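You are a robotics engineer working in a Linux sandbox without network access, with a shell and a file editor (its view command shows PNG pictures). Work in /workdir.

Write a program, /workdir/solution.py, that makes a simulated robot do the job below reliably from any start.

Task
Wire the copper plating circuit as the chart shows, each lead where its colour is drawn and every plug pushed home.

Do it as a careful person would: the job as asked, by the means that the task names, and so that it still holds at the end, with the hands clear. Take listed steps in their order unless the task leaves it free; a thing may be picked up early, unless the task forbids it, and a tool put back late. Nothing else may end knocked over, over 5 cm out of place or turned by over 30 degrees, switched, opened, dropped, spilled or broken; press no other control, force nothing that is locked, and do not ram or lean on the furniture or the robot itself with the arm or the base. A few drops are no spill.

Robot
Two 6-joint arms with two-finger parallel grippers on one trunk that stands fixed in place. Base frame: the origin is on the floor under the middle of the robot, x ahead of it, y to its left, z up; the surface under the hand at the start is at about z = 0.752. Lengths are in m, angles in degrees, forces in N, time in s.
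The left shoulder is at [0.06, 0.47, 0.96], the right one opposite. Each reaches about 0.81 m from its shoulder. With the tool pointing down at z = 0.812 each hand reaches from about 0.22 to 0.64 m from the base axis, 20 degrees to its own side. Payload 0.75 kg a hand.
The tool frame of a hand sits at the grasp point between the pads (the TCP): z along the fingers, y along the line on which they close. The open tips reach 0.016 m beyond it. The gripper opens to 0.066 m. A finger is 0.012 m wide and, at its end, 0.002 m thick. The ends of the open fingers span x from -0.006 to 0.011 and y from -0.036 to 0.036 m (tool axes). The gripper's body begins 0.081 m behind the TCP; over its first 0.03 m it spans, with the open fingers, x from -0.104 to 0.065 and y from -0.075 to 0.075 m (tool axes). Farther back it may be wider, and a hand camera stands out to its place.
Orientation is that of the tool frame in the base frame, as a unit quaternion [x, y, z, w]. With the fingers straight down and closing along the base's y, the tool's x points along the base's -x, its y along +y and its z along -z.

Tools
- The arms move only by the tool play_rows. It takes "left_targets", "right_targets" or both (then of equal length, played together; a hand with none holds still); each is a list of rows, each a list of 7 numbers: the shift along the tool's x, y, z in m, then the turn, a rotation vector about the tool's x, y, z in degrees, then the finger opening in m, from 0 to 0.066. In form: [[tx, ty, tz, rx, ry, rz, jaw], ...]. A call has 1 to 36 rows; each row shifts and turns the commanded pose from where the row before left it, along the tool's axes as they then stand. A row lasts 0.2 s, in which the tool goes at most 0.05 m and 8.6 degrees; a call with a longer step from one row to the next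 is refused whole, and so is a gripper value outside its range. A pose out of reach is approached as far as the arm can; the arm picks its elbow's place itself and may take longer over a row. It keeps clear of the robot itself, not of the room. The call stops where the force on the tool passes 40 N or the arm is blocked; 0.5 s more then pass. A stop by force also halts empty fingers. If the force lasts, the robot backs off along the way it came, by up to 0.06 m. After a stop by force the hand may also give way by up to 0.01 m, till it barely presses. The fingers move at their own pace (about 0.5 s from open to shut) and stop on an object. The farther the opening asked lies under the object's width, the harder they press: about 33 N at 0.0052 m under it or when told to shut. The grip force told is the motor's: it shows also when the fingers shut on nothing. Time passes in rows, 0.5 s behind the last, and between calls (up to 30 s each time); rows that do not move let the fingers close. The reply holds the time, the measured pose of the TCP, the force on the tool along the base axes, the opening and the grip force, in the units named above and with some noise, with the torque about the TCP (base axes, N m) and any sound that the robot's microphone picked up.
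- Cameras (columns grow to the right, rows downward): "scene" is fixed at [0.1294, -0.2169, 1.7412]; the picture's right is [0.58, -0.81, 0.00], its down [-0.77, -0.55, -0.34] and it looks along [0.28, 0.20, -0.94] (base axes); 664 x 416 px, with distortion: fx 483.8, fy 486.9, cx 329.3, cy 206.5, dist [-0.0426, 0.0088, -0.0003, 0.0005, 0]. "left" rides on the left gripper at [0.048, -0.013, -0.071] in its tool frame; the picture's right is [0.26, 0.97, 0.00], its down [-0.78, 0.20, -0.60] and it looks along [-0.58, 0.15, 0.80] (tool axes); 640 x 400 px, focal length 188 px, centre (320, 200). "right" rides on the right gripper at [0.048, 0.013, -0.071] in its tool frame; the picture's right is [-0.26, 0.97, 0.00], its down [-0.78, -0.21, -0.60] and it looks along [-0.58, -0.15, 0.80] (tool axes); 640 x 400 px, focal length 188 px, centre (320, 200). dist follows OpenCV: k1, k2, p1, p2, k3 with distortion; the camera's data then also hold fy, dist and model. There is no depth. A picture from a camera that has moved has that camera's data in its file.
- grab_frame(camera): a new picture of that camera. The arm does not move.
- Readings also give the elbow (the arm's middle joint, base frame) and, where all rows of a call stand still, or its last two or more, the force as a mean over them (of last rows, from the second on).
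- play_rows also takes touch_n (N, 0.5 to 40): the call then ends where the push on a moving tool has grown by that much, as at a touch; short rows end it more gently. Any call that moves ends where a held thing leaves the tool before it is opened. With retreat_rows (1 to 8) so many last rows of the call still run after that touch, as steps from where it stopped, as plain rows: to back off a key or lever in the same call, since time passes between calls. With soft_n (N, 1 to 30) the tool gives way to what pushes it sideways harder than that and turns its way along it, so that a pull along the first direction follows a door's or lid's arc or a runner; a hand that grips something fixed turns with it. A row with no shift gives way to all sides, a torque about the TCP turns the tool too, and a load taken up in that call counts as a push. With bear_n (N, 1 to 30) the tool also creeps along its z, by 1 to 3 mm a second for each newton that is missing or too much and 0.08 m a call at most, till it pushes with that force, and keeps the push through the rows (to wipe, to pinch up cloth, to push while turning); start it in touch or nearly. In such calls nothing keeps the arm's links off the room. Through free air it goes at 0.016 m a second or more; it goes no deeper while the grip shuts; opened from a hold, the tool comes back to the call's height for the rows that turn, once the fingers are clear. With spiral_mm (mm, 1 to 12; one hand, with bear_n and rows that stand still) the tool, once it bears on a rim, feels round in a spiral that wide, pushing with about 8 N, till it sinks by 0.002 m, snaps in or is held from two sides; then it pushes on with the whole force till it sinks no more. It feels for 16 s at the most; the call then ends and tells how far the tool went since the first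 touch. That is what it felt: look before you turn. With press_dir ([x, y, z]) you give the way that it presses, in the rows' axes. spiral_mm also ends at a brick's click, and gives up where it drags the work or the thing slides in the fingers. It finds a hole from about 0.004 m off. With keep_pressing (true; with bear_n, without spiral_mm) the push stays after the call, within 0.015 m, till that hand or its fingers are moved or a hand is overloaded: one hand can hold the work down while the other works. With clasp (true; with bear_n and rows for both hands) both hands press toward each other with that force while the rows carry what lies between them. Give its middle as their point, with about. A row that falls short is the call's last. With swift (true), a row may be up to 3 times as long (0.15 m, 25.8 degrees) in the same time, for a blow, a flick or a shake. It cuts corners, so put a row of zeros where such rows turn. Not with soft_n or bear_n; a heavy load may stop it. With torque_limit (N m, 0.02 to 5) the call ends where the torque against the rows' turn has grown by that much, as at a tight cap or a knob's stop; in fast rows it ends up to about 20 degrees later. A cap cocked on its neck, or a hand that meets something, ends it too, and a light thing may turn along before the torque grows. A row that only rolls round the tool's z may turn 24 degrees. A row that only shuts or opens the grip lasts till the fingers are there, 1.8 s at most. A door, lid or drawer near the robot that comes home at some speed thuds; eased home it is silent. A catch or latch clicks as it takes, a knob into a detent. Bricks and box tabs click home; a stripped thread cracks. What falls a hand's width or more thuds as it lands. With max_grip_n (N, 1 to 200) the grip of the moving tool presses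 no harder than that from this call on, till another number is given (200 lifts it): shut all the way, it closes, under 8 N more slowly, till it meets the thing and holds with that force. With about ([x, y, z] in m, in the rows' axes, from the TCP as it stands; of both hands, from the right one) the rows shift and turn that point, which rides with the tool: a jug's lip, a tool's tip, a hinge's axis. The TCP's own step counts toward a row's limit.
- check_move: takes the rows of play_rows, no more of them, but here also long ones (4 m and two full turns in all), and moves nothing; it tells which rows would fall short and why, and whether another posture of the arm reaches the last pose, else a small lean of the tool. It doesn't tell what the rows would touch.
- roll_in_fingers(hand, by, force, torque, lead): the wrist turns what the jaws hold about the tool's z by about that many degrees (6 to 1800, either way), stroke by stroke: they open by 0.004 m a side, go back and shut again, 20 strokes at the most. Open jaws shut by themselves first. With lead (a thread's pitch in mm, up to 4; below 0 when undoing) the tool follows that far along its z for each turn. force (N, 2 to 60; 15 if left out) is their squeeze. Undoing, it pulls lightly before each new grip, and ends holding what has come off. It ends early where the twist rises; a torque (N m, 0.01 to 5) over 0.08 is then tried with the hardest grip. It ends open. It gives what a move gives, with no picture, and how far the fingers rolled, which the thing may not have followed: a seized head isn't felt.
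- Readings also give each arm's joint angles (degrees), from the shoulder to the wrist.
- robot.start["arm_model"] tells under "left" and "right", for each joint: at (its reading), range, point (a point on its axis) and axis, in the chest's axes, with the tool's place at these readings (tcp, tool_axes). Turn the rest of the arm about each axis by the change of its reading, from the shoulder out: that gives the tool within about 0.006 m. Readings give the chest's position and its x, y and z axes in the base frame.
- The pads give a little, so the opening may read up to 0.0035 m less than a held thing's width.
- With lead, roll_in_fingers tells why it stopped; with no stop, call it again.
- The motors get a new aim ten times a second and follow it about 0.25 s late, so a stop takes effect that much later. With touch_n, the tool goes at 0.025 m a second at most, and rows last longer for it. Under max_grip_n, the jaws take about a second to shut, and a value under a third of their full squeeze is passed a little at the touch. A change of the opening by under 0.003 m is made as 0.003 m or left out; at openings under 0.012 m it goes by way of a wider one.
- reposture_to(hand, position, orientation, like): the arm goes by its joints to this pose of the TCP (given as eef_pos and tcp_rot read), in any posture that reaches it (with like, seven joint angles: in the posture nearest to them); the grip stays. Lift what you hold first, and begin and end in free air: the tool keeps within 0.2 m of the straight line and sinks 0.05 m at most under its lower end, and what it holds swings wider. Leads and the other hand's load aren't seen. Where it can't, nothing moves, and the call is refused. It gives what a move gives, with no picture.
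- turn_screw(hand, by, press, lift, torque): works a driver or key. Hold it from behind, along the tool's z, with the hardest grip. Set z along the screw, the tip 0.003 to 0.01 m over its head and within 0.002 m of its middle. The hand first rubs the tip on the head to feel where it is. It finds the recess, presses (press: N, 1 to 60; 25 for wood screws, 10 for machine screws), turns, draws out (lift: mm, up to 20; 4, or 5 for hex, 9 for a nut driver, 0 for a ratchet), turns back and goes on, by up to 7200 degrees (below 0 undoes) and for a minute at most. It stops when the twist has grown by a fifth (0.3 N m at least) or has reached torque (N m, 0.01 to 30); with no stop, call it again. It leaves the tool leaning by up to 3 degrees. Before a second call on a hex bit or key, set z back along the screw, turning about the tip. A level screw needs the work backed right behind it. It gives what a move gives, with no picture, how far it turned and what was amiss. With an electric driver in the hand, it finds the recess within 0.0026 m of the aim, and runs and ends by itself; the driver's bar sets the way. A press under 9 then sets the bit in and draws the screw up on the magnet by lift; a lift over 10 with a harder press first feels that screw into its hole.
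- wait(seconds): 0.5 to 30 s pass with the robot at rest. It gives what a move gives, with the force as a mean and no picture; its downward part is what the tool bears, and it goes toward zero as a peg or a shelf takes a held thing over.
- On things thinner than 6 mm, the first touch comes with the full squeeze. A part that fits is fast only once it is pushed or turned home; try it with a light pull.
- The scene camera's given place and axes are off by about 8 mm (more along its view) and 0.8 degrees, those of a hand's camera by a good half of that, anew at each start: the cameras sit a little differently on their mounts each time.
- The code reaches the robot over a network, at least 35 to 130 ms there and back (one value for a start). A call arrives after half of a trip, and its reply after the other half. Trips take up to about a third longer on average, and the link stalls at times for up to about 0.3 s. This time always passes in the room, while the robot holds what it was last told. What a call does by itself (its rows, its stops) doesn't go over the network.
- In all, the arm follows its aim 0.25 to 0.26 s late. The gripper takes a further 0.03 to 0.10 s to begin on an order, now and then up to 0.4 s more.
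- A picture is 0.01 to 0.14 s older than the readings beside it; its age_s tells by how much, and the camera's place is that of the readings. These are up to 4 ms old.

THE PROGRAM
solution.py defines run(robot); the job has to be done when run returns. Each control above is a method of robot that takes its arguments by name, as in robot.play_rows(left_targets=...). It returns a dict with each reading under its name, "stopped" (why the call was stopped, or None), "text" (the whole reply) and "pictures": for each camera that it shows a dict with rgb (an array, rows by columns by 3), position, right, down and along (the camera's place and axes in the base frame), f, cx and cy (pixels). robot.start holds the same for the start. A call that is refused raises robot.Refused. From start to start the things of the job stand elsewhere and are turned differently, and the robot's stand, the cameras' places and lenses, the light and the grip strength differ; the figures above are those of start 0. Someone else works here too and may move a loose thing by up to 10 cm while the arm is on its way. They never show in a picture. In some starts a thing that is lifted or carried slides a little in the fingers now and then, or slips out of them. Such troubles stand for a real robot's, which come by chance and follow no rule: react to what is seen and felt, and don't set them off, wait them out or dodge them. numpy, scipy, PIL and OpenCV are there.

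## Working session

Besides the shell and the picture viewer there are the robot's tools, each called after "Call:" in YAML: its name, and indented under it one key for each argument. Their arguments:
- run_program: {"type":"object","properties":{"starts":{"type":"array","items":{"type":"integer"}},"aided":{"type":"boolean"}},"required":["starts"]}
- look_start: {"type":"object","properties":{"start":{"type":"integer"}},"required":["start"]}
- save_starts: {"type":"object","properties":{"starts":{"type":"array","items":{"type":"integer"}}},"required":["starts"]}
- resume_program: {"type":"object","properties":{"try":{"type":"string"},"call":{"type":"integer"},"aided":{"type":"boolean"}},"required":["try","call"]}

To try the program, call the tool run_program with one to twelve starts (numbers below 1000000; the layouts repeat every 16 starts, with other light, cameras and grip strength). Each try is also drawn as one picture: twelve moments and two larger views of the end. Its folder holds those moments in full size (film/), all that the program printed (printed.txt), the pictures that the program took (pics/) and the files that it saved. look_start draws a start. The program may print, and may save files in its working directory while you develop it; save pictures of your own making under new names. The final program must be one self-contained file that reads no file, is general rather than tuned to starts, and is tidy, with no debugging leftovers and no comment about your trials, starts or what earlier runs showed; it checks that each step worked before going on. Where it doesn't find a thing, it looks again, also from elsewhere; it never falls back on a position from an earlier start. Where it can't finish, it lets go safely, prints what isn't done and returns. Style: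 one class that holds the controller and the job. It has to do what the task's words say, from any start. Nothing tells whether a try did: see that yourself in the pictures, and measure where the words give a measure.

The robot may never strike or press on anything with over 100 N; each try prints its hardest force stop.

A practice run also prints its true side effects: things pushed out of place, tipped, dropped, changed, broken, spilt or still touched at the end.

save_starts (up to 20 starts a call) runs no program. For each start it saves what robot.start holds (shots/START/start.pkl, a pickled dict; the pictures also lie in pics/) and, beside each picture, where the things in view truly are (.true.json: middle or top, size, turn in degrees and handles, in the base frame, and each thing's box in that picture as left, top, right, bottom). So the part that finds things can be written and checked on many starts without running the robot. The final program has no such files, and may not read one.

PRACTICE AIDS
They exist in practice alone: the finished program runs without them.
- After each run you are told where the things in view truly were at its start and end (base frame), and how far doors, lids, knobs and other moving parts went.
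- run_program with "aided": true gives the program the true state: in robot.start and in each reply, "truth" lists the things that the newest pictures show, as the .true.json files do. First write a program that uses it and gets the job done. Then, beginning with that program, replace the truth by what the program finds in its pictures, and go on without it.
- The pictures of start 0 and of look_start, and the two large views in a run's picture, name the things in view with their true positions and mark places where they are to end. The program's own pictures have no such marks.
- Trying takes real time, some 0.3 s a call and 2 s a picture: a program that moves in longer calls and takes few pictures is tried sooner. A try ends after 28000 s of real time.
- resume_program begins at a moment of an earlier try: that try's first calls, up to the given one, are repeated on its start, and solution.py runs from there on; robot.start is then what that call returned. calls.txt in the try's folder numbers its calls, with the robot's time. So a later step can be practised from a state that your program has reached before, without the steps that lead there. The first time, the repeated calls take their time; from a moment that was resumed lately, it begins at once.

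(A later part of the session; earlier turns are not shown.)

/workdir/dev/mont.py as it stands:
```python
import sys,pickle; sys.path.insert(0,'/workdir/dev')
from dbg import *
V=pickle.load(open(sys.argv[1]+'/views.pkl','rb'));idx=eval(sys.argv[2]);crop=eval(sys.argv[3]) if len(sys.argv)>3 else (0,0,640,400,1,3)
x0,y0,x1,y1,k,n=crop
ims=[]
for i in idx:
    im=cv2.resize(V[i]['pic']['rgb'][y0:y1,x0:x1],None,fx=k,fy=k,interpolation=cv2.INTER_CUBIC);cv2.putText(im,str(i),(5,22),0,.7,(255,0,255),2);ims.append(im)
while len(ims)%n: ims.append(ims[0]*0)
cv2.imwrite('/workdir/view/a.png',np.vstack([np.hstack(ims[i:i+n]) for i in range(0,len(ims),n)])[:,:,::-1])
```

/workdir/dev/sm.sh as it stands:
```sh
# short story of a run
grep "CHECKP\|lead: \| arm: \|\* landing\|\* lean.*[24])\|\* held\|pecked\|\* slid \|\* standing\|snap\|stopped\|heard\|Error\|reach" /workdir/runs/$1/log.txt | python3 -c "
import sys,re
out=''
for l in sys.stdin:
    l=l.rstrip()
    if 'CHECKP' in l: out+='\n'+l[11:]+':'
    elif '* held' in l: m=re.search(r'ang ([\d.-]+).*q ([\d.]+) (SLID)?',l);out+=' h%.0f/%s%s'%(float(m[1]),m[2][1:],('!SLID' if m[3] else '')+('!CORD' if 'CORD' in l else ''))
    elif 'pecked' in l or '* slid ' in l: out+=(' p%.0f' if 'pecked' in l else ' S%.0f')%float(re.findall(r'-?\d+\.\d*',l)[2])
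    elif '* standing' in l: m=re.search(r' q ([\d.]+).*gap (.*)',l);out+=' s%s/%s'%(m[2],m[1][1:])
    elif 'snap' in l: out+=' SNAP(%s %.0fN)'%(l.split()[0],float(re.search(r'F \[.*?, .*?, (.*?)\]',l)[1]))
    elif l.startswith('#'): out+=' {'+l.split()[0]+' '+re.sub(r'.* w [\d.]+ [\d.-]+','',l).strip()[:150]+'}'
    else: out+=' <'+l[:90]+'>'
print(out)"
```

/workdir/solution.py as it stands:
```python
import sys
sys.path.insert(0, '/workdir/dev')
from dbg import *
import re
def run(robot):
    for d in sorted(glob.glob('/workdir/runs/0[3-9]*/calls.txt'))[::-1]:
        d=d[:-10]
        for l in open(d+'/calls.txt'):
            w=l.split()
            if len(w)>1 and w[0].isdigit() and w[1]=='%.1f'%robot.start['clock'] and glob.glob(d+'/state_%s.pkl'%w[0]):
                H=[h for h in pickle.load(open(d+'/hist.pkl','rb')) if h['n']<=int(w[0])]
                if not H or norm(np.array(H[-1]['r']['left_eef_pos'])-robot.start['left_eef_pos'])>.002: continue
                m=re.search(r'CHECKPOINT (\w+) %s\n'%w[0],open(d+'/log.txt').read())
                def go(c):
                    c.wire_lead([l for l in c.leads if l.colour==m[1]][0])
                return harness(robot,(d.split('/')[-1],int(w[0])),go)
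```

```bash
cd /workdir; r=063_start202; sh dev/sm.sh $r; grep "hover\|aside\|expected\|held\| w 0.0[12][^2]" runs/$r/log.txt | cut -c1-170 | sed -n 1,26p
```

```text
red 471: h80/.57 h66/.63!SLID h54/.47 h54/.48 h54/.46 h55/.50 p-5 SNAP(#530 17N) s1.0/.47
#472 right 32 t 655.1 at [-101.5 -360.3  282.7] lag [-0.2  0.7  0.1  0.2 -0.6 -0.2] F [4.3, 1.3, 1.7] w 0.0279 0.0   
  * hover red [-23.1 218.1   6. ] yaw -40.3 pitch 0.0 q 0.74 sh 1.00 like 1.00 red [-23.1 218.1   6. ] yaw -40.3 pitch 0.0 q 0.74 sh 1.00 like 1.00
  * hover red [-23.2 218.    6.5] yaw -40.4 pitch -0.2 q 0.68 sh 1.00 like 1.00 red [-23.3 218.1   6.8] yaw -40.4 pitch -0.1 q 0.68 sh 1.00 like 1.00
#481 left 3 t 666.5 at [ -8.2 206.5  27.2] lag [-0.2  2.3 -0.3  0.2  0.4 -0.2] F [5.8, -5.4, -2.2] w 0.023 0.1   
#482 left 2 t 667.6 at [ -8.4 206.3  27.4] lag [-0.1  2.7  0.1  0.2  0.1 -0.1] F [2.3, -2.7, -1.5] w 0.023 0.1   
#483 left 2 t 668.6 at [ -9.2 206.9  28. ] lag [ 0.   2.6  0.4  0.1  0.1 -0.5] F [-2.6, 2.0, -2.8] w 0.023 0.1   
#484 left 2 t 669.8 at [ -8.5 205.7  28.4] lag [ 0.   2.5  0.7  0.1 -0.  -0.4] F [1.8, 0.0, -2.4] w 0.023 0.0   
#485 left 2 t 670.8 at [ -9.4 206.4  15.9] lag [-0.   0.2  0.7  0.1  0.1  0. ] F [-7.1, 8.9, 6.1] w 0.023 0.2   
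#486 left 2 t 671.9 at [ -6.3 203.   16.5] lag [-0.   2.2  0.3  0.   0.1  0. ] F [2.6, -2.3, -1.0] w 0.023 0.1   
  * hover red [-23.8 218.8   6.6] yaw -40.5 pitch -0.2 q 0.58 sh 1.00 like 0.92 red [-23.8 218.8   6.6] yaw -40.5 pitch -0.1 q 0.58 sh 1.00 like 0.92
  * aside [0.6]
  * expected red [20.9  0.  13.2] ang 81.2 lean 0.0 q 0.00
  * held red [22.3  0.3 13.3] ang 79.9 lean 0.5 q 0.57  0.57 0.60 
#495 left 4 t 684.7 at [-16.9 254.2  15.1] lag [-0.1  0.5  0.   0.1 -0.2 -0.2] F [2.8, -1.3, 7.2] w 0.0173 0.1   
#496 left 7 t 686.8 at [-12.6 257.2  13.5] lag [ 0.4 -0.6  0.6  0.1 -0.5 -0. ] F [-3.1, 3.7, 8.5] w 0.0175 1.2   
  * hover red [-40.8 249.3   6.5] yaw 10.2 pitch -0.0 q 0.05 sh 0.76 like 0.22 red [-47.6 260.7   7.2] yaw -13.1 pitch 0.1 q 0.50 sh 0.83 like 0.77
  * aside [9.9]
  * expected red [23.2  0.  25.4] ang 53.1 lean 0.0 q 0.00
  * held red [29.1  1.6 24. ] ang 66.4 lean 2.3 q 0.63 SLID 0.39 0.63 
#504 left 4 t 701.9 at [-25.  276.3  15.4] lag [ 0.1  0.6  0.6  0.1 -0.   0.1] F [-2.3, 1.7, 1.3] w 0.0175 0.3   
#505 left 4 t 703.4 at [-30.9 276.8  13.4] lag [ 0.4 -0.5  0.6  0.  -0.6  0.1] F [-1.0, 3.9, 8.9] w 0.0175 0.4   
  * hover red [-62.8 269.8   6.3] yaw 8.0 pitch -0.0 q 0.12 sh 0.82 like 0.28 red [-63.9 278.3   5.7] yaw -9.1 pitch -0.0 q 0.63 sh 0.76 like 0.75
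#507 left 5 t 705.8 at [-36.4 275.9  13.4] lag [ 0.7 -0.3 -0.1  0.1 -0.1 -0.1] F [-1.6, 4.4, 10.8] w 0.0175 0.1   
  * aside [-2.1]
  * expected red [17.3 -0.  22.8] ang 52.9 lean -0.0 q 0.00
  * held red [15.  -0.  19.2] ang 53.8 lean -0.5 q 0.47  0.47 0.54 
```

```bash
cd /workdir; cp dev/head_full.py solution.py; cat solution.py
```

```text
import sys
sys.path.insert(0, '/workdir/dev')
from dbg import *
def run(robot):
    harness(robot)
```

Call:
run_program:
  starts: [212,213,214,215,216,217,218,219,220,221,222,223]

```text
start 212: the program ran to its end; ended at 686 s after 552 calls; force stops 0; side effects: none; picture: runs/064_start212/film.png
truly, at the start (base frame, m): red test lead middle [0.405, 0.16, 0.743]; red banana plug middle [0.262, 0.186, 0.747], turned -92.0 degrees; red banana plug middle [0.26, 0.143, 0.747], turned -92.0 degrees; yellow test lead middle [0.517, -0.26, 0.743]; yellow banana plug middle [0.372, -0.273, 0.747], turned -76.0 degrees; yellow banana plug middle [0.382, -0.316, 0.747], turned -76.0 degrees; blue test lead middle [0.479, 0.286, 0.743]; blue banana plug middle [0.334, 0.279, 0.747], turned -79.0 degrees; blue banana plug middle [0.342, 0.235, 0.747], turned -79.0 degrees; black test lead middle [0.523, -0.413, 0.742]; black banana plug middle [0.39, -0.375, 0.747], turned -110.0 degrees; black banana plug middle [0.375, -0.417, 0.747], turned -110.0 degrees
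truly, at the end (base frame, m): red test lead middle [0.542, -0.057, 0.818]; red banana plug middle [0.465, -0.102, 0.81], turned -125.0 degrees; red banana plug middle [0.465, 0.002, 0.836], turned 35.0 degrees; yellow test lead middle [0.449, -0.215, 0.802]; yellow banana plug middle [0.465, -0.16, 0.81], turned -89.0 degrees; yellow banana plug middle [0.326, -0.16, 0.8], turned -106.0 degrees; blue test lead middle [0.388, -0.016, 0.855]; blue banana plug middle [0.326, 0.002, 0.828], turned -136.0 degrees; blue banana plug middle [0.326, -0.102, 0.8], turned -111.0 degrees; black test lead middle [0.461, 0.011, 0.85]; black banana plug middle [0.465, 0.06, 0.836], turned -64.0 degrees; black banana plug middle [0.326, 0.06, 0.828], turned -28.0 degrees; centrifuge rotor middle [0.335, -0.525, 0.761], turned -90.0 degrees; centrifuge lid middle [0.555, -0.525, 0.777], turned -90.0 degrees; red bottle cap middle [0.515, 0.538, 0.76], turned -90.0 degrees; bench centrifuge middle [0.445, -0.725, 0.796], turned -90.0 degrees
 home 8, calls 552, clock 686, real 1375 ['red lead: the plug is no longer in supply +']

start 213: the program ran to its end; ended at 442 s after 347 calls; force stops 0; side effects: none; picture: runs/064_start213/film.png
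truly, at the start (base frame, m): red test lead middle [0.48, 0.239, 0.743]; red banana plug middle [0.335, 0.242, 0.747], turned -83.0 degrees; red banana plug middle [0.341, 0.2, 0.747], turned -78.0 degrees; yellow test lead middle [0.427, -0.249, 0.743]; yellow banana plug middle [0.292, -0.195, 0.747], turned -103.0 degrees; yellow banana plug middle [0.282, -0.237, 0.747], turned -103.0 degrees; blue test lead middle [0.46, 0.329, 0.743]; blue banana plug middle [0.31, 0.347, 0.747], turned -97.0 degrees; blue banana plug middle [0.326, 0.3, 0.747], turned -80.0 degrees; black test lead middle [0.485, -0.354, 0.742]; black banana plug middle [0.359, -0.302, 0.747], turned -118.0 degrees; black banana plug middle [0.338, -0.341, 0.747], turned -118.0 degrees; centrifuge rotor middle [0.335, -0.475, 0.761], turned -90.0 degrees
truly, at the end (base frame, m): red test lead middle [0.546, 0.005, 0.819]; red banana plug middle [0.465, 0.052, 0.836], turned -86.0 degrees; red banana plug middle [0.465, -0.052, 0.81], turned -114.0 degrees; yellow test lead middle [0.439, -0.171, 0.803]; yellow banana plug middle [0.465, -0.11, 0.81], turned -89.0 degrees; yellow banana plug middle [0.326, -0.11, 0.8], turned -139.0 degrees; blue test lead middle [0.389, 0.036, 0.852]; blue banana plug middle [0.326, 0.052, 0.828], turned -137.0 degrees; blue banana plug middle [0.326, -0.052, 0.8], turned -105.0 degrees; black test lead middle [0.457, 0.061, 0.849]; black banana plug middle [0.465, 0.11, 0.836], turned -60.0 degrees; black banana plug middle [0.326, 0.11, 0.828], turned -7.0 degrees; centrifuge rotor middle [0.335, -0.475, 0.761], turned -90.0 degrees; centrifuge lid middle [0.555, -0.475, 0.777], turned -90.0 degrees; red bottle cap middle [0.515, 0.588, 0.76], turned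 -90.0 degrees; bench centrifuge middle [0.445, -0.675, 0.796], turned -90.0 degrees
 home 8, calls 347, clock 442, real 880 []

start 214: the program ran to its end; ended at 563 s after 410 calls; force stops 0; side effects: none; picture: runs/064_start214/film.png
truly, at the start (base frame, m): red test lead middle [0.539, 0.125, 0.742]; red banana plug middle [0.399, 0.151, 0.747], turned -95.0 degrees; red banana plug middle [0.395, 0.107, 0.747], turned -95.0 degrees; yellow test lead middle [0.488, -0.326, 0.743]; yellow banana plug middle [0.344, -0.308, 0.747], turned -88.0 degrees; yellow banana plug middle [0.345, -0.352, 0.747], turned -88.0 degrees; blue test lead middle [0.474, 0.188, 0.742]; blue banana plug middle [0.344, 0.222, 0.747], turned -114.0 degrees; blue banana plug middle [0.327, 0.182, 0.747], turned -114.0 degrees; black test lead middle [0.619, -0.45, 0.743]; black banana plug middle [0.491, -0.379, 0.747], turned -110.0 degrees; black banana plug middle [0.476, -0.421, 0.747], turned -110.0 degrees
truly, at the end (base frame, m): red test lead middle [0.594, -0.103, 0.814]; red banana plug middle [0.515, -0.048, 0.836], turned -115.0 degrees; red banana plug middle [0.515, -0.152, 0.81], turned -152.0 degrees; yellow test lead middle [0.492, -0.27, 0.802]; yellow banana plug middle [0.515, -0.21, 0.81], turned -95.0 degrees; yellow banana plug middle [0.376, -0.21, 0.8], turned -91.0 degrees; blue test lead middle [0.439, -0.068, 0.835]; blue banana plug middle [0.376, -0.048, 0.828], turned -150.0 degrees; blue banana plug middle [0.376, -0.152, 0.8], turned -134.0 degrees; black test lead middle [0.503, -0.042, 0.84]; black banana plug middle [0.515, 0.01, 0.836], turned -76.0 degrees; black banana plug middle [0.376, 0.01, 0.828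], turned -45.0 degrees; centrifuge rotor middle [0.385, -0.575, 0.761], turned -90.0 degrees; centrifuge lid middle [0.605, -0.575, 0.777], turned -90.0 degrees; red bottle cap middle [0.565, 0.488, 0.76], turned -90.0 degrees; bench centrifuge middle [0.495, -0.775, 0.796], turned -90.0 degrees
 home 8, calls 410, clock 562, real 1095 ['blue lead: the left arm was stopped: stopped in row 3 (left hand): the']

start 215: the program ran to its end; ended at 568 s after 400 calls; force stops 0; side effects: none; picture: runs/064_start215/film.png
truly, at the start (base frame, m): red test lead middle [0.526, 0.115, 0.743]; red banana plug middle [0.386, 0.155, 0.747], turned -97.0 degrees; red banana plug middle [0.381, 0.111, 0.747], turned -97.0 degrees; yellow test lead middle [0.465, -0.329, 0.743]; yellow banana plug middle [0.325, -0.309, 0.747], turned -88.0 degrees; yellow banana plug middle [0.317, -0.354, 0.747], turned -86.0 degrees; blue test lead middle [0.381, 0.175, 0.742]; blue banana plug middle [0.288, 0.145, 0.747], turned -120.0 degrees; blue banana plug middle [0.267, 0.107, 0.747], turned -120.0 degrees; black test lead middle [0.494, -0.375, 0.743]; black banana plug middle [0.357, -0.423, 0.747], turned -62.0 degrees; black banana plug middle [0.378, -0.462, 0.747], turned -62.0 degrees; wiring chart middle [0.714, -0.166, 0.873], turned -92.0 degrees
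truly, at the end (base frame, m): red test lead middle [0.546, -0.096, 0.817]; red banana plug middle [0.465, -0.048, 0.836], turned -111.0 degrees; red banana plug middle [0.465, -0.152, 0.81], turned -108.0 degrees; yellow test lead middle [0.438, -0.274, 0.801]; yellow banana plug middle [0.465, -0.21, 0.81], turned -90.0 degrees; yellow banana plug middle [0.326, -0.21, 0.8], turned -140.0 degrees; blue test lead middle [0.39, -0.078, 0.849]; blue banana plug middle [0.326, -0.152, 0.8], turned -86.0 degrees; blue banana plug middle [0.326, -0.048, 0.828], turned 39.0 degrees; black test lead middle [0.452, -0.044, 0.841]; black banana plug middle [0.465, 0.01, 0.836], turned -74.0 degrees; black banana plug middle [0.326, 0.01, 0.828], turned -44.0 degrees; centrifuge rotor middle [0.335, -0.575, 0.761], turned -90.0 degrees; centrifuge lid middle [0.555, -0.575, 0.777], turned -90.0 degrees; red bottle cap middle [0.515, 0.488, 0.76], turned -90.0 degrees; bench centrifuge middle [0.445, -0.775, 0.796], turned -90.0 degrees
 home 8, calls 400, clock 568, real 1140 []

start 216: the program ran to its end; ended at 526 s after 396 calls; force stops 0; side effects: none; picture: runs/064_start216/film.png
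truly, at the start (base frame, m): red test lead middle [0.474, 0.199, 0.742]; red banana plug middle [0.341, 0.243, 0.747], turned -110.0 degrees; red banana plug middle [0.326, 0.202, 0.747], turned -110.0 degrees; yellow test lead middle [0.456, -0.26, 0.743]; yellow banana plug middle [0.326, -0.195, 0.747], turned -108.0 degrees; yellow banana plug middle [0.312, -0.237, 0.747], turned -108.0 degrees; blue test lead middle [0.583, 0.28, 0.743]; blue banana plug middle [0.447, 0.331, 0.747], turned -102.0 degrees; blue banana plug middle [0.438, 0.288, 0.747], turned -102.0 degrees; black test lead middle [0.584, -0.339, 0.742]; black banana plug middle [0.445, -0.329, 0.747], turned -96.0 degrees; black banana plug middle [0.44, -0.373, 0.747], turned -96.0 degrees; centrifuge rotor middle [0.385, -0.475, 0.761], turned -90.0 degrees
truly, at the end (base frame, m): red test lead middle [0.592, 0.004, 0.817]; red banana plug middle [0.515, -0.052, 0.81], turned -114.0 degrees; red banana plug middle [0.515, 0.052, 0.836], turned 136.0 degrees; yellow test lead middle [0.497, -0.163, 0.801]; yellow banana plug middle [0.515, -0.11, 0.81], turned -90.0 degrees; yellow banana plug middle [0.376, -0.11, 0.8], turned -89.0 degrees; blue test lead middle [0.454, 0.038, 0.86]; blue banana plug middle [0.376, 0.052, 0.828], turned -61.0 degrees; blue banana plug middle [0.376, -0.052, 0.8], turned -114.0 degrees; black test lead middle [0.451, 0.084, 0.821]; black banana plug middle [0.515, 0.11, 0.836], turned -49.0 degrees; black banana plug middle [0.376, 0.11, 0.828], turned 80.0 degrees; centrifuge rotor middle [0.385, -0.475, 0.761], turned -90.0 degrees; centrifuge lid middle [0.605, -0.475, 0.777], turned -90.0 degrees; red bottle cap middle [0.565, 0.588, 0.76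], turned -90.0 degrees; bench centrifuge middle [0.495, -0.675, 0.796], turned -90.0 degrees
 home 8, calls 396, clock 526, real 1037 []

start 217: the program ran to its end; ended at 600 s after 479 calls; force stops 0; side effects: none; picture: runs/064_start217/film.png
truly, at the start (base frame, m): red test lead middle [0.535, 0.27, 0.743]; red banana plug middle [0.392, 0.294, 0.747], turned -91.0 degrees; red banana plug middle [0.391, 0.25, 0.747], turned -91.0 degrees; yellow test lead middle [0.566, -0.148, 0.748]; yellow banana plug middle [0.427, -0.156, 0.747], turned -75.0 degrees; yellow banana plug middle [0.439, -0.199, 0.747], turned -75.0 degrees; blue test lead middle [0.559, 0.355, 0.743]; blue banana plug middle [0.422, 0.402, 0.747], turned -100.0 degrees; blue banana plug middle [0.414, 0.359, 0.747], turned -100.0 degrees; black test lead middle [0.503, -0.182, 0.743]; black banana plug middle [0.363, -0.221, 0.747], turned -66.0 degrees; black banana plug middle [0.381, -0.261, 0.747], turned -66.0 degrees; centrifuge rotor middle [0.385, -0.425, 0.761], turned -90.0 degrees
truly, at the end (base frame, m): red test lead middle [0.596, 0.056, 0.817]; red banana plug middle [0.515, 0.102, 0.836], turned -88.0 degrees; red banana plug middle [0.515, -0.002, 0.81], turned -115.0 degrees; yellow test lead middle [0.519, -0.075, 0.809]; yellow banana plug middle [0.515, -0.06, 0.81], turned -27.0 degrees; yellow banana plug middle [0.376, -0.06, 0.8], turned -86.0 degrees; blue test lead middle [0.444, 0.079, 0.827]; blue banana plug middle [0.376, 0.102, 0.828], turned -136.0 degrees; blue banana plug middle [0.376, -0.002, 0.8], turned -95.0 degrees; black test lead middle [0.5, 0.104, 0.84]; black banana plug middle [0.515, 0.16, 0.836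], turned -45.0 degrees; black banana plug middle [0.376, 0.16, 0.828], turned -95.0 degrees; centrifuge rotor middle [0.385, -0.425, 0.761], turned -90.0 degrees; centrifuge lid middle [0.605, -0.425, 0.777], turned -90.0 degrees; red bottle cap middle [0.565, 0.638, 0.76], turned -90.0 degrees; bench centrifuge middle [0.495, -0.625, 0.796], turned -90.0 degrees
 home 8, calls 479, clock 600, real 1152 ['yellow lead: the right arm was stopped: it met something']

start 218: the program ran to its end; ended at 585 s after 418 calls; force stops 0; side effects: none; picture: runs/064_start218/film.png
truly, at the start (base frame, m): red test lead middle [0.552, 0.134, 0.742]; red banana plug middle [0.412, 0.154, 0.747], turned -80.0 degrees; red banana plug middle [0.42, 0.111, 0.747], turned -80.0 degrees; yellow test lead middle [0.54, -0.414, 0.742]; yellow banana plug middle [0.428, -0.321, 0.747], turned -121.0 degrees; yellow banana plug middle [0.405, -0.359, 0.747], turned -121.0 degrees; blue test lead middle [0.456, 0.215, 0.743]; blue banana plug middle [0.31, 0.211, 0.747], turned -80.0 degrees; blue banana plug middle [0.318, 0.168, 0.747], turned -80.0 degrees; black test lead middle [0.419, -0.365, 0.747]; black banana plug middle [0.276, -0.384, 0.747], turned -73.0 degrees; black banana plug middle [0.289, -0.426, 0.747], turned -73.0 degrees
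truly, at the end (base frame, m): red test lead middle [0.531, -0.111, 0.822]; red banana plug middle [0.465, -0.152, 0.81], turned -116.0 degrees; red banana plug middle [0.465, -0.048, 0.836], turned 67.0 degrees; yellow test lead middle [0.438, -0.262, 0.798]; yellow banana plug middle [0.326, -0.21, 0.8], turned 49.0 degrees; yellow banana plug middle [0.465, -0.21, 0.81], turned -89.0 degrees; blue test lead middle [0.39, -0.073, 0.838]; blue banana plug middle [0.326, -0.048, 0.828], turned -141.0 degrees; blue banana plug middle [0.326, -0.152, 0.8], turned -136.0 degrees; black test lead middle [0.457, -0.045, 0.844]; black banana plug middle [0.465, 0.01, 0.836], turned -79.0 degrees; black banana plug middle [0.326, 0.01, 0.828], turned -89.0 degrees; centrifuge rotor middle [0.335, -0.575, 0.761], turned -90.0 degrees; centrifuge lid middle [0.555, -0.575, 0.777], turned -90.0 degrees; red bottle cap middle [0.515, 0.488, 0.76], turned -90.0 degrees; bench centrifuge middle [0.445, -0.775, 0.796], turned -90.0 degrees
 home 8, calls 418, clock 585, real 1136 []

start 219: the program ran to its end; ended at 551 s after 414 calls; force stops 0; side effects: none; picture: runs/064_start219/film.png
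truly, at the start (base frame, m): red test lead middle [0.446, 0.203, 0.744]; red banana plug middle [0.301, 0.195, 0.747], turned -78.0 degrees; red banana plug middle [0.309, 0.151, 0.747], turned -75.0 degrees; yellow test lead middle [0.562, -0.263, 0.743]; yellow banana plug middle [0.416, -0.26, 0.747], turned -83.0 degrees; yellow banana plug middle [0.423, -0.303, 0.747], turned -84.0 degrees; blue test lead middle [0.544, 0.276, 0.743]; blue banana plug middle [0.38, 0.295, 0.747], turned -90.0 degrees; blue banana plug middle [0.431, 0.249, 0.747], turned -108.0 degrees; black test lead middle [0.412, -0.296, 0.743]; black banana plug middle [0.269, -0.272, 0.747], turned -91.0 degrees; black banana plug middle [0.268, -0.316, 0.747], turned -91.0 degrees
truly, at the end (base frame, m): red test lead middle [0.544, -0.052, 0.816]; red banana plug middle [0.465, -0.102, 0.81], turned -126.0 degrees; red banana plug middle [0.465, 0.002, 0.836], turned 87.0 degrees; yellow test lead middle [0.464, -0.186, 0.805]; yellow banana plug middle [0.326, -0.16, 0.8], turned 121.0 degrees; yellow banana plug middle [0.465, -0.16, 0.81], turned -91.0 degrees; blue test lead middle [0.398, -0.026, 0.825]; blue banana plug middle [0.326, 0.002, 0.828], turned -117.0 degrees; blue banana plug middle [0.326, -0.102, 0.8], turned -100.0 degrees; black test lead middle [0.441, -0.011, 0.849]; black banana plug middle [0.465, 0.06, 0.836], turned -66.0 degrees; black banana plug middle [0.326, 0.06, 0.828], turned -124.0 degrees; centrifuge rotor middle [0.335, -0.525, 0.761], turned -90.0 degrees; centrifuge lid middle [0.555, -0.525, 0.777], turned -90.0 degrees; red bottle cap middle [0.515, 0.538, 0.76], turned -90.0 degrees; bench centrifuge middle [0.445, -0.725, 0.796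], turned -90.0 degrees
 home 8, calls 414, clock 551, real 1084 ['red lead: the left arm was stopped: stopped in row 3 (left hand): the ']

start 220: the program ran to its end; ended at 608 s after 438 calls; force stops 0; side effects: none; picture: runs/064_start220/film.png
truly, at the start (base frame, m): red test lead middle [0.522, 0.132, 0.743]; red banana plug middle [0.38, 0.103, 0.747], turned -69.0 degrees; red banana plug middle [0.394, 0.06, 0.747], turned -68.0 degrees; yellow test lead middle [0.485, -0.357, 0.743]; yellow banana plug middle [0.339, -0.362, 0.747], turned -79.0 degrees; yellow banana plug middle [0.347, -0.405, 0.747], turned -79.0 degrees; blue test lead middle [0.421, 0.162, 0.743]; blue banana plug middle [0.275, 0.17, 0.747], turned -85.0 degrees; blue banana plug middle [0.282, 0.126, 0.747], turned -84.0 degrees; black test lead middle [0.509, -0.515, 0.742]; black banana plug middle [0.382, -0.475, 0.747], turned -118.0 degrees; black banana plug middle [0.361, -0.514, 0.747], turned -118.0 degrees
truly, at the end (base frame, m): red test lead middle [0.542, -0.153, 0.819]; red banana plug middle [0.465, -0.202, 0.81], turned -130.0 degrees; red banana plug middle [0.465, -0.098, 0.836], turned 55.0 degrees; yellow test lead middle [0.437, -0.323, 0.804]; yellow banana plug middle [0.465, -0.26, 0.81], turned -99.0 degrees; yellow banana plug middle [0.326, -0.26, 0.8], turned -105.0 degrees; blue test lead middle [0.388, -0.115, 0.848]; blue banana plug middle [0.326, -0.098, 0.827], turned -161.0 degrees; blue banana plug middle [0.326, -0.202, 0.8], turned -99.0 degrees; black test lead middle [0.459, -0.097, 0.848]; black banana plug middle [0.465, -0.04, 0.836], turned -89.0 degrees; black banana plug middle [0.326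, -0.04, 0.828], turned -70.0 degrees; centrifuge rotor middle [0.335, -0.625, 0.761], turned -90.0 degrees; centrifuge lid middle [0.555, -0.625, 0.777], turned -90.0 degrees; red bottle cap middle [0.515, 0.438, 0.76], turned -90.0 degrees; bench centrifuge middle [0.445, -0.825, 0.796], turned -90.0 degrees
 home 8, calls 438, clock 608, real 1168 []

start 221: the program ran to its end; ended at 595 s after 436 calls; force stops 0; side effects: none; picture: runs/064_start221/film.png
truly, at the start (base frame, m): red test lead middle [0.519, 0.06, 0.742]; red banana plug middle [0.387, 0.11, 0.747], turned -111.0 degrees; red banana plug middle [0.371, 0.069, 0.747], turned -111.0 degrees; yellow test lead middle [0.525, -0.386, 0.743]; yellow banana plug middle [0.42, -0.37, 0.747], turned -102.0 degrees; yellow banana plug middle [0.411, -0.413, 0.747], turned -102.0 degrees; blue test lead middle [0.443, 0.18, 0.743]; blue banana plug middle [0.299, 0.199, 0.747], turned -89.0 degrees; blue banana plug middle [0.3, 0.155, 0.747], turned -89.0 degrees; black test lead middle [0.452, -0.41, 0.743]; black banana plug middle [0.311, -0.375, 0.747], turned -95.0 degrees; black banana plug middle [0.307, -0.418, 0.747], turned -95.0 degrees
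truly, at the end (base frame, m): red test lead middle [0.544, -0.159, 0.82]; red banana plug middle [0.465, -0.202, 0.81], turned -129.0 degrees; red banana plug middle [0.465, -0.098, 0.836], turned 59.0 degrees; yellow test lead middle [0.466, -0.267, 0.82]; yellow banana plug middle [0.465, -0.26, 0.81], turned -105.0 degrees; yellow banana plug middle [0.326, -0.26, 0.8], turned -9.0 degrees; blue test lead middle [0.389, -0.117, 0.821]; blue banana plug middle [0.326, -0.098, 0.828], turned -165.0 degrees; blue banana plug middle [0.326, -0.202, 0.8], turned -91.0 degrees; black test lead middle [0.445, -0.107, 0.845]; black banana plug middle [0.465, -0.04, 0.836], turned -89.0 degrees; black banana plug middle [0.326, -0.04, 0.828], turned -89.0 degrees; centrifuge rotor middle [0.335, -0.625, 0.761], turned -90.0 degrees; centrifuge lid middle [0.555, -0.625, 0.777], turned -90.0 degrees; red bottle cap middle [0.515, 0.438, 0.76], turned -90.0 degrees; bench centrifuge middle [0.445, -0.825, 0.796], turned -90.0 degrees
 home 8, calls 436, clock 594, real 1206 []

start 222: the program ran to its end; ended at 847 s after 679 calls; force stops 0; side effects: none; picture: runs/064_start222/film.png
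truly, at the start (base frame, m): red test lead middle [0.428, 0.114, 0.743]; red banana plug middle [0.284, 0.089, 0.747], turned -72.0 degrees; red banana plug middle [0.298, 0.047, 0.747], turned -72.0 degrees; yellow test lead middle [0.526, -0.362, 0.743]; yellow banana plug middle [0.381, -0.348, 0.747], turned -85.0 degrees; yellow banana plug middle [0.384, -0.392, 0.747], turned -82.0 degrees; blue test lead middle [0.515, 0.153, 0.743]; blue banana plug middle [0.371, 0.173, 0.747], turned -89.0 degrees; blue banana plug middle [0.371, 0.135, 0.747], turned -88.0 degrees; black test lead middle [0.448, -0.376, 0.743]; black banana plug middle [0.301, -0.368, 0.747], turned -86.0 degrees; black banana plug middle [0.31, -0.412, 0.747], turned -87.0 degrees; centrifuge rotor middle [0.335, -0.625, 0.761], turned -90.0 degrees
truly, at the end (base frame, m): red test lead middle [0.545, -0.142, 0.82]; red banana plug middle [0.465, -0.202, 0.81], turned -132.0 degrees; red banana plug middle [0.465, -0.098, 0.836], turned 58.0 degrees; yellow test lead middle [0.441, -0.266, 0.812]; yellow banana plug middle [0.326, -0.26, 0.8], turned 177.0 degrees; yellow banana plug middle [0.465, -0.26, 0.81], turned -100.0 degrees; blue test lead middle [0.393, -0.162, 0.822]; blue banana plug middle [0.326, -0.202, 0.8], turned 55.0 degrees; blue banana plug middle [0.326, -0.098, 0.828], turned 21.0 degrees; black test lead middle [0.442, -0.112, 0.845]; black banana plug middle [0.465, -0.04, 0.836], turned -92.0 degrees; black banana plug middle [0.326, -0.04, 0.828], turned -132.0 degrees; centrifuge rotor middle [0.335, -0.625, 0.761], turned -90.0 degrees; centrifuge lid middle [0.555, -0.625, 0.777], turned -90.0 degrees; red bottle cap middle [0.515, 0.438, 0.76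], turned -90.0 degrees; bench centrifuge middle [0.445, -0.825, 0.796], turned -90.0 degrees
 home 8, calls 679, clock 847, real 1627 ['red lead: the grip on the plug does not suit supply +']

start 223: the program ran to its end; ended at 560 s after 430 calls; force stops 0; side effects: none; picture: runs/064_start223/film.png
truly, at the start (base frame, m): red test lead middle [0.497, 0.18, 0.742]; red banana plug middle [0.357, 0.203, 0.747], turned -87.0 degrees; red banana plug middle [0.359, 0.159, 0.747], turned -87.0 degrees; yellow test lead middle [0.526, -0.365, 0.743]; yellow banana plug middle [0.413, -0.273, 0.747], turned -121.0 degrees; yellow banana plug middle [0.391, -0.313, 0.747], turned -122.0 degrees; blue test lead middle [0.389, 0.237, 0.742]; blue banana plug middle [0.273, 0.196, 0.747], turned -89.0 degrees; blue banana plug middle [0.273, 0.152, 0.747], turned -89.0 degrees; black test lead middle [0.415, -0.361, 0.743]; black banana plug middle [0.296, -0.279, 0.747], turned -116.0 degrees; black banana plug middle [0.275, -0.317, 0.747], turned -116.0 degrees; wiring chart middle [0.715, 0.045, 0.873], turned -79.0 degrees
truly, at the end (base frame, m): red test lead middle [0.455, -0.032, 0.813]; red banana plug middle [0.465, 0.002, 0.836], turned 86.0 degrees; red banana plug middle [0.465, -0.102, 0.81], turned -120.0 degrees; yellow test lead middle [0.443, -0.222, 0.801]; yellow banana plug middle [0.465, -0.16, 0.81], turned -89.0 degrees; yellow banana plug middle [0.326, -0.16, 0.8], turned -108.0 degrees; blue test lead middle [0.385, 0.02, 0.849]; blue banana plug middle [0.326, 0.002, 0.828], turned -31.0 degrees; blue banana plug middle [0.326, -0.102, 0.8], turned -104.0 degrees; black test lead middle [0.437,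 -0.004, 0.831]; black banana plug middle [0.465, 0.06, 0.836], turned -65.0 degrees; black banana plug middle [0.326, 0.06, 0.828], turned -99.0 degrees; centrifuge rotor middle [0.335, -0.525, 0.761], turned -90.0 degrees; centrifuge lid middle [0.555, -0.525, 0.777], turned -90.0 degrees; red bottle cap middle [0.515, 0.538, 0.76], turned -90.0 degrees; bench centrifuge middle [0.445, -0.725, 0.796], turned -90.0 degrees
 home 8, calls 430, clock 560, real 1151 ['blue lead: the grip on the plug does not suit load out']
```

```bash
cd /workdir; for s in 212 214 217 219 222 223; do echo "== $s"; sh dev/sm.sh 064_start$s | cut -c1-420; done
```

```text
== 212

red 6: h53/.68 <  * landing [-70. 240.   0.]> h52/.60 h52/.63 h52/.63 p-5 SNAP(#41 17N) s0.6~0.5/.62
red 45: h77/.70 h56/.56 h39/.49!SLID h39/.51 h44/.53 p-2 h48/.44 p-2 h48/.44 p-2 h48/.44 p-2 h50/.44 p-3 h30/.48!SLID h30/.39 h34/.44!CORD h35/.48!CORD h36/.45!CORD h37/.42!CORD h37/.43!CORD h36/.43!CORD h38/.41!CORD h39/.39!CORD h39/.40!CORD h40/.41!CORD h40/.42!CORD p-5 s2.8~3.9/.10
red 192: s12.7/.07 s-1.8~1.0/.08 <red lead: the plug is no longer in supply +>
red 197: <  * lean (81, 12)> <  * lean (81, 12)> h80/.47 h52/.66 h53/.50 h53/.50 h54/.50 p-6 SNAP(#256 18N) s0.8~0.5/.64
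yellow 260: h53/.69 <  * landing [ -70. -250.    0.]> h53/.55 h53/.58 h54/.55 p-8 SNAP(#298 13N) s1.0~0.5/.65
yellow 302: h55/.66 h55/.53 h55/.56 h54/.60 p-0 h57/.55 p-0 h57/.53 p-1 h57/.57 p-0 h55/.61 p-0 h56/.60 h55/.53 h55/.59 h54/.64 p-5 SNAP(#391 17N) s1.4~1.1/.65
black 395: h62/.74 h55/.74 <  * landing [ -70. -250.    0.]> h54/.69 h55/.73 h56/.73 p-5 SNAP(#437 13N) s0.8~0.3/.77
black 441: h51/.70 h50/.63 h48/.63 h48/.58 p-5 SNAP(#471 15N) s-1.1~0.8/.64
blue 475: h53/.63 h54/.51 h53/.54 h53/.52 p-5 SNAP(#506 15N) s1.2~0.3/.50
blue 510: h65/.66 h64/.40!CORD h65/.42 h65/.44 p-5 SNAP(#541 15N) s0.6~0.5/.62
== 214

red 6: h65/.64 <  * landing [-60. 220.   0.]> h65/.51 h64/.53 h65/.57 p-5 s8.1/.66
red 41: s9.6/.63 s8.2/.66 h51/.52 h52/.49 h51/.52 h53/.52 p-9 SNAP(#67 12N) s0.6~0.2/.63
red 71: h82/.58 h52/.57 h51/.59 h50/.57 h50/.56 p-5 SNAP(#112 14N) s0.9~0.2/.61
yellow 116: h53/.67 <  * landing [ -70. -250.    0.]> h53/.63 h52/.59 h53/.59 p-5 SNAP(#149 16N) s0.9~0.4/.68
yellow 153: h65/.68 h64/.53 h63/.50 h64/.51 p-7 SNAP(#181 15N) s0.3~0.8/.58
black 185: h66/.71 h54/.72 h54/.61 h54/.64 h54/.66 p-5 SNAP(#227 14N) s0.7~0.3/.79
black 231: h68/.59 h55/.65 h58/.61 h59/.61 h58/.65 p-5 SNAP(#276 16N) s0.0~0.3/.56
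blue 280: h54/.54 h50/.43 h49/.42 h51/.45 p-9 SNAP(#314 15N) s1.5~0.2/.45
blue 318: h69/.60 h53/.60!SLID {#350 stopped in row 3 (left hand): the held thing left the tool; the commanded pose is now the measured one ['stopped in row 3 (left hand): the held thing } <blue lead: the left arm was stopped: stopped in row 3 (left hand): the held thing left the>
blue 355: h54/.54 h54/.46!CORD h54/.43!CORD h52/.44 p-8 SNAP(#399 28N) s1.8~1.1/.59
== 217

red 6: h53/.69 h42/.50!SLID h42/.54 h41/.52 p1 h41/.47 p-0 h53/.53!SLID p-5 SNAP(#64 14N) s0.9~0.5/.59
red 68: h72/.70 h54/.65 h53/.48 h52/.52 h51/.53 p-5 SNAP(#113 19N) s1.1~0.5/.64
yellow 117: h64/.65 <  * landing [ -90. -220.    0.]> h65/.42 h64/.40 h64/.42 p1 h64/.48 p1 h65/.44 p1 h63/.37 p-5 <yellow lead: the right arm was stopped: it met something>
yellow 210: s6.3/.70 s6.3/.70 SNAP(#230 20N) s0.9~-0.3/.62
yellow 234: h69/.62 h54/.67 h54/.47 h53/.48 h53/.44 p-5 SNAP(#279 9N) s0.3~0.4/.52
black 283: h52/.69 h52/.65 h53/.66 h52/.67 p-5 s6.9/.85
black 314: s5.2/.64 s7.3/.69 h53/.70 h52/.64 h52/.65 h53/.69 p-5 SNAP(#341 16N) s0.9~0.4/.74
black 345: h61/.72 h61/.68 h60/.69 h61/.69 p-5 SNAP(#386 15N) s0.2~0.4/.77
blue 390: h54/.57 h55/.53 h55/.53 h56/.53 p0 h57/.41 p-5 SNAP(#433 16N) s1.1~0.1/.47
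blue 437: h65/.64 h65/.37!CORD h65/.42 h65/.45 p-6 SNAP(#468 16N) s0.6~0.4/.59
== 219

red 6: h53/.64 <  * landing [-70. 250.   0.]> h54/.59 h55/.61 h55/.62 p-5 SNAP(#45 15N) s0.9~0.1/.61
red 49: {#60 stopped in row 3 (left hand): the held thing left the tool; the commanded pose is now the measured one ['stopped in row 3 (left hand): the held thing } <red lead: the left arm was stopped: stopped in row 3 (left hand): the held thing left the >
red 65: h57/.58 h57/.52 h56/.55 h57/.56 p-0 h57/.55 p-5 s7.3/.74
red 112: s8.4/.63 s7.7/.66 SNAP(#124 16N) s1.7~0.7/.61
yellow 128: h58/.50 <  * landing [ -70. -310.    0.]> h58/.54 h57/.51 h57/.52 p-8 SNAP(#161 18N) s1.0~0.4/.66
yellow 165: h53/.57 h54/.57 h54/.57 h54/.57 p-5 SNAP(#193 15N) s0.8~0.1/.65
black 197: h54/.63 h56/.64 h56/.64 h55/.66 p-5 SNAP(#234 17N) s-0.5~0.1/.77
black 238: h72/.64 h54/.64 h55/.62 h55/.60 h54/.63 p-6 SNAP(#290 17N) s-1.1~0.0/.57
blue 294: h58/.54 h58/.42 h58/.46 h58/.46 p-5 s7.3/.55
blue 324: s7.9/.57 s7.6/.49 h53/.44 h53/.45 h52/.43 h52/.41 p-5 SNAP(#349 13N) s1.6~0.0/.43
blue 353: h66/.61 h52/.50 h53/.42!CORD h52/.48 h52/.50 p-5 SNAP(#403 16N) s1.0~0.2/.51
== 222

red 6: h54/.69 <  * landing [-70. 240.   0.]> h55/.57 h55/.55 h55/.57 p-4 s10.3/.72
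red 40: s10.7/.69 s10.6/.66 h53/.47 h55/.51 h56/.52 h56/.53 p-5 SNAP(#77 30N) s1.1~0.0/.59
red 81: h65/.70 h66/.49 <red lead: the grip on the plug does not suit supply +>
red 107: h61/.72 h53/.68 h54/.57 h54/.59 h56/.59 p-6 SNAP(#161 16N) s0.9~0.8/.66
yellow 165: h55/.51 <  * landing [ -60. -300.    0.]> h55/.60 h56/.54 h54/.53 p0 h55/.46 p-5 SNAP(#213 15N) s0.5~0.4/.67
yellow 217: h54/.60 h54/.61 h56/.63 h58/.62 p-6 SNAP(#253 26N) s1.5~0.5/.62
black 257: h56/.62 h57/.60 h58/.58 h59/.61 p0 h59/.60 p-0 h58/.60 p0 h58/.64 p0 h60/.61 p0 h59/.65 h59/.57 h60/.57 h60/.61 p-6 s6.6/.79
black 386: s6.7/.71 s6.5/.75 SNAP(#396 12N) s-1.1/.68
black 400: h74/.56 h55/.58 h58/.53 h58/.59 h58/.54 p0 h59/.49 p-0 h58/.58 p-0 h61/.49 p-5 s5.5/.59
black 502: s5.1/.58 s5.3/.59 SNAP(#520 12N) s-1.3/.64
blue 524: h57/.57 h57/.52 h59/.49 h59/.51 p1 h59/.45 p0 h60/.43 p-6 s6.7/.61
blue 590: s7.2/.45 s7.7/.46 h53/.44 h54/.46 h55/.42 h56/.41 p-5 SNAP(#624 12N) s1.6~0.2/.37
blue 628: h77/.59 h53/.61 h53/.50 h52/.54 h53/.51 p-5 SNAP(#668 9N) s1.8~1.2/.61
== 223

red 6: h62/.57 h52/.62 <  * landing [-40. 230.   0.]> h58/.54 h58/.59 h58/.60 p-6 SNAP(#52 17N) s1.2~0.7/.63
red 56: h81/.65 h51/.59 h53/.53 h54/.55 h54/.56 p-5 SNAP(#96 14N) s1.1~0.6/.65
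yellow 100: h54/.62 <  * landing [ -70. -250.    0.]> h55/.41 h54/.42 h54/.44 p-6 SNAP(#132 11N) s0.6~0.0/.63
yellow 136: h54/.43 h50/.54 h50/.58 h49/.59 p-5 SNAP(#165 10N) s1.0~0.4/.67
black 169: h55/.68 h56/.66 h56/.68 h56/.68 p-5 SNAP(#210 22N) s-0.1~0.4/.81
black 214: h61/.67 h62/.54 h65/.58 h66/.61 p-5 SNAP(#248 19N) s-0.6~-0.1/.79
blue 252: h53/.51 <  * landing [-70. 250.   0.]> h56/.42 h60/.48 <blue lead: the grip on the plug does not suit load out>
blue 282: h52/.36 h50/.48 h54/.44 h54/.43 p0 h54/.41 p-10 SNAP(#329 12N) s0.3~0.2/.43
blue 333: h68/.58 h52/.53 h54/.47 h54/.43 h53/.41 p-0 h52/.43 p-0 h53/.41 p-9 SNAP(#419 16N) s1.1~0.6/.57
```

```bash
cd /workdir; awk '/CHECKPOINT red 45/,/CHECKPOINT red 197/' runs/064_start212/log.txt | grep  "look\|held\|peck\|stand\|lead:" | cut -c1-150 | sed -n 1,90p
```

```text
#47 look 11 left True q 0.56 n 0 s 0.2 [-0.  -0.3  0.4] [-0.  -0.1 -0.1]
#49 look 12 left True q 0.40 n 0 s 0.1 [-0.1  0.2  0.3] [-0.1 -0.  -0. ]
#51 look 13 left True q 0.39 n 0 s 0.3 [ 0.1  0.8 -0.2] [-0.  0. -0.]
#56 look 14 left False None
#59 look 15 left True q 0.43 n 0 s 0.1 [-0.2 -0.1  0.2] [ 0.  -0.  -0.1]
  * held red [19.1  0.2 13.3] ang 77.2 lean 1.1 q 0.70  0.70 0.70 
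#65 look 16 left False None
#68 look 17 left True q 0.44 n 0 s 0.7 [ 0.6 -1.1  0. ] [-0.  -0.   0.1]
  * held red [16.7  0.3 20.3] ang 55.6 lean 0.4 q 0.56  0.56 0.66 
#70 look 18 left True q 0.57 n 0 s 1.4 [-0.6  0.7  0.6] [-0.4 -0.  -0.2]
  * held red [13.8  0.9 23. ] ang 38.8 lean 3.1 q 0.49 SLID 0.43 0.49 
#72 look 19 left True q 0.51 n 0 s 0.3 [-0.4  0.2 -0.4] [-0.1  0.1  0.1]
  * held red [13.8  0.8 23.2] ang 39.3 lean 2.9 q 0.51  0.51 0.56 
#74 look 20 left True q 0.51 n 0 s 0.4 [-0.4 -0.   0.1] [-0.1  0.1  0.1]
  * held red [16.1  0.6 21.1] ang 44.2 lean 2.6 q 0.53  0.53 0.51 
  * peck [-1.1  0.1  0. ] [-0.7  1.5 -0.6] lag [ 0.1 -0.7 -0.  -0.5  0.7  0.7] F [-4.3, 5.5, 3.0] 0.0123
  * pecked [ 0.7 -0.7 -1.7]
#85 look 21 left True q 0.47 n 0 s 0.4 [0.1 0.2 0.2] [-0.1  0.1  0.1]
  * held red [17.2  1.  19.8] ang 47.6 lean 4.0 q 0.44  0.44 0.44 
  * peck [-0.7 -0.2  0. ] [ 0.1 -0.8  0.4] lag [-0.  -0.7 -0.2 -0.2  0.4 -0.1] F [0.3, -0.4, 1.4] 0.0123
  * pecked [ 1.3 -1.6 -2. ]
#97 look 22 left True q 0.46 n 0 s 0.2 [0.1 0.3 0.1] [-0.1  0.1  0. ]
  * held red [16.9  1.  19.9] ang 47.9 lean 4.0 q 0.44  0.44 0.47 
  * peck [-0.7 -0.4  0. ] [ 0.  -0.7  0.4] lag [ 0.1 -0.6  0.1 -0.3  0.2  0.1] F [-0.5, 0.9, 1.7] 0.0122
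  * pecked [ 0.8 -2.4 -2.1]
#109 look 23 left True q 0.46 n 0 s 0.2 [-0.1  0.1  0.2] [-0.1  0.1  0.1]
  * held red [16.8  1.  19.9] ang 48.3 lean 4.1 q 0.44  0.44 0.44 
  * peck [-1.2 -0.4  0. ] [-0.3  0.9 -0.2] lag [ 0.1 -0.7  0.2 -0.4  0.4  0.4] F [-0.6, 2.6, 0.8] 0.0122
  * pecked [ 0.1 -0.7 -2.5]
#121 look 24 left True q 0.44 n 0 s 0.1 [ 0.  -0.2  0.2] [-0.1  0.1  0. ]
  * held red [17.6  1.1 19.3] ang 50.0 lean 4.5 q 0.44  0.44 0.44 
  * peck [-0.7 -0.3  0. ] [-0.7 -0.  -0.9] lag [ 0.1 -0.6  0.1 -0.2  0.5  0.1] F [-1.7, 2.5, 1.4] 0.0122
  * pecked [ 0.3 -1.6 -3.4]
#134 look 25 left True q 0.44 n 0 s 0.2 [0.1 0.1 0.1] [-0.1 -0.   0.1]
  * held red [12.9  0.5 22.4] ang 30.5 lean 4.4 q 0.48 SLID 0.42 0.48 
#137 look 26 left True q 0.54 n 0 s 0.4 [-0.7 -0.2 -0.6] [0.  0.1 0. ]
  * held red [12.8  0.7 22.5] ang 30.4 lean 4.7 q 0.39  0.39 0.42 
#139 look 27 left True q 0.51 n 0 s 0.3 [-0.4 -0.2 -0.4] [-0.   0.1  0. ]
  * held red [11.8  1.2 24. ] ang 33.6 lean 5.2 q 0.44  0.44 0.46 CORD
#141 look 28 left True q 0.52 n 0 s 0.3 [-0.5 -0.1 -0.6] [-0. -0.  0.]
  * held red [11.3  1.4 24.8] ang 34.9 lean 5.1 q 0.48  0.48 0.45 CORD
#144 look 29 left True q 0.59 n 0 s 0.3 [-0.6  0.1  0.1] [-0.1 -0.1  0. ]
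  * held red [10.5  1.5 25.9] ang 35.7 lean 4.7 q 0.45  0.45 0.41 CORD
#146 look 30 left True q 0.54 n 0 s 0.1 [-0.4  0.3 -0.1] [ 0.  -0.   0.1]
  * held red [10.1  1.6 26.6] ang 36.7 lean 4.6 q 0.42  0.42 0.44 CORD
#148 look 31 left True q 0.52 n 0 s 0.3 [-0.  -0.1 -0.2] [-0.1  0.1  0.1]
  * held red [ 9.9  1.7 26.7] ang 37.0 lean 4.7 q 0.43  0.43 0.36 CORD
#151 look 32 left True q 0.54 n 0 s 0.4 [-0.3 -0.3 -0.2] [0.  0.1 0.1]
  * held red [ 9.3  2.  27.4] ang 36.4 lean 5.2 q 0.43  0.43 0.39 CORD
#153 look 33 left True q 0.53 n 0 s 0.5 [-0.3  0.   0.2] [ 0.  -0.   0.2]
  * held red [ 9.1  2.3 28. ] ang 37.8 lean 5.2 q 0.41  0.41 0.45 CORD
#155 look 34 left True q 0.51 n 0 s 0.2 [-0.1 -0.  -0.2] [-0.   0.1  0.1]
  * held red [ 9.3  2.4 27.7] ang 39.1 lean 5.2 q 0.39  0.39 0.38 CORD
#158 look 35 left True q 0.58 n 0 s 0.1 [-0.3  0.  -0.3] [-0.  0. -0.]
  * held red [ 9.3  2.5 27.9] ang 39.4 lean 5.4 q 0.40  0.40 0.43 CORD
#160 look 36 left True q 0.54 n 0 s 0.2 [-0.1  0.1 -0.4] [-0.   0.   0.1]
  * held red [ 8.8  2.3 28.6] ang 39.6 lean 4.8 q 0.41  0.41 0.41 CORD
#162 look 37 left True q 0.50 n 0 s 0.1 [-0.2 -0.  -0.1] [-0.1  0.   0. ]
  * held red [ 8.6  2.2 28.7] ang 39.5 lean 4.7 q 0.42  0.42 0.37 CORD
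  * peck [-0.8 -0.3  0. ] [-0.4  0.6 -1.7] lag [ 0.  -0.3 -0.1 -0.3  0.4  0.3] F [-3.0, 7.3, 0.5] 0.0123
  * pecked [-1.7  1.7 -5.4]
#192 look 38 left True q 0.49 n 0 s 0.7 [-0.3  0.1  0.7] [ 0.1 -0.1  0.2]
  * standing False red [47.4 51.4 86.8] yaw -90.9 pitch -89.4 q 0.10 sh 1.00 like 0.00 gap 2.8~3.9
#195 look 39 right True q 0.57 n 0 s 0.5 [ 0.2 -1.5 -1.8] [0.2 0.4 0. ]
  * standing red [47.4 52.2 96.7] yaw 85.0 pitch -89.6 q 0.07 sh 1.00 like 0.00 gap 12.7
#197 look 40 right True q 0.50 n 0 s 0.3 [-0.4  0.1  0.2] [0.2 0.2 0.1]
  * standing red [47.3 51.2 82.2] yaw -100.4 pitch -89.8 q 0.08 sh 1.00 like 0.00 gap -1.8~1.0
red lead: the plug is no longer in supply +
```

```bash
cd /workdir; python3 dev/mont.py runs/064_start212 "[17,18,20,21,24,25,27,28,37,38,40,42]" "(200,20,440,260,2,4)"
```

```text
(no output)
```

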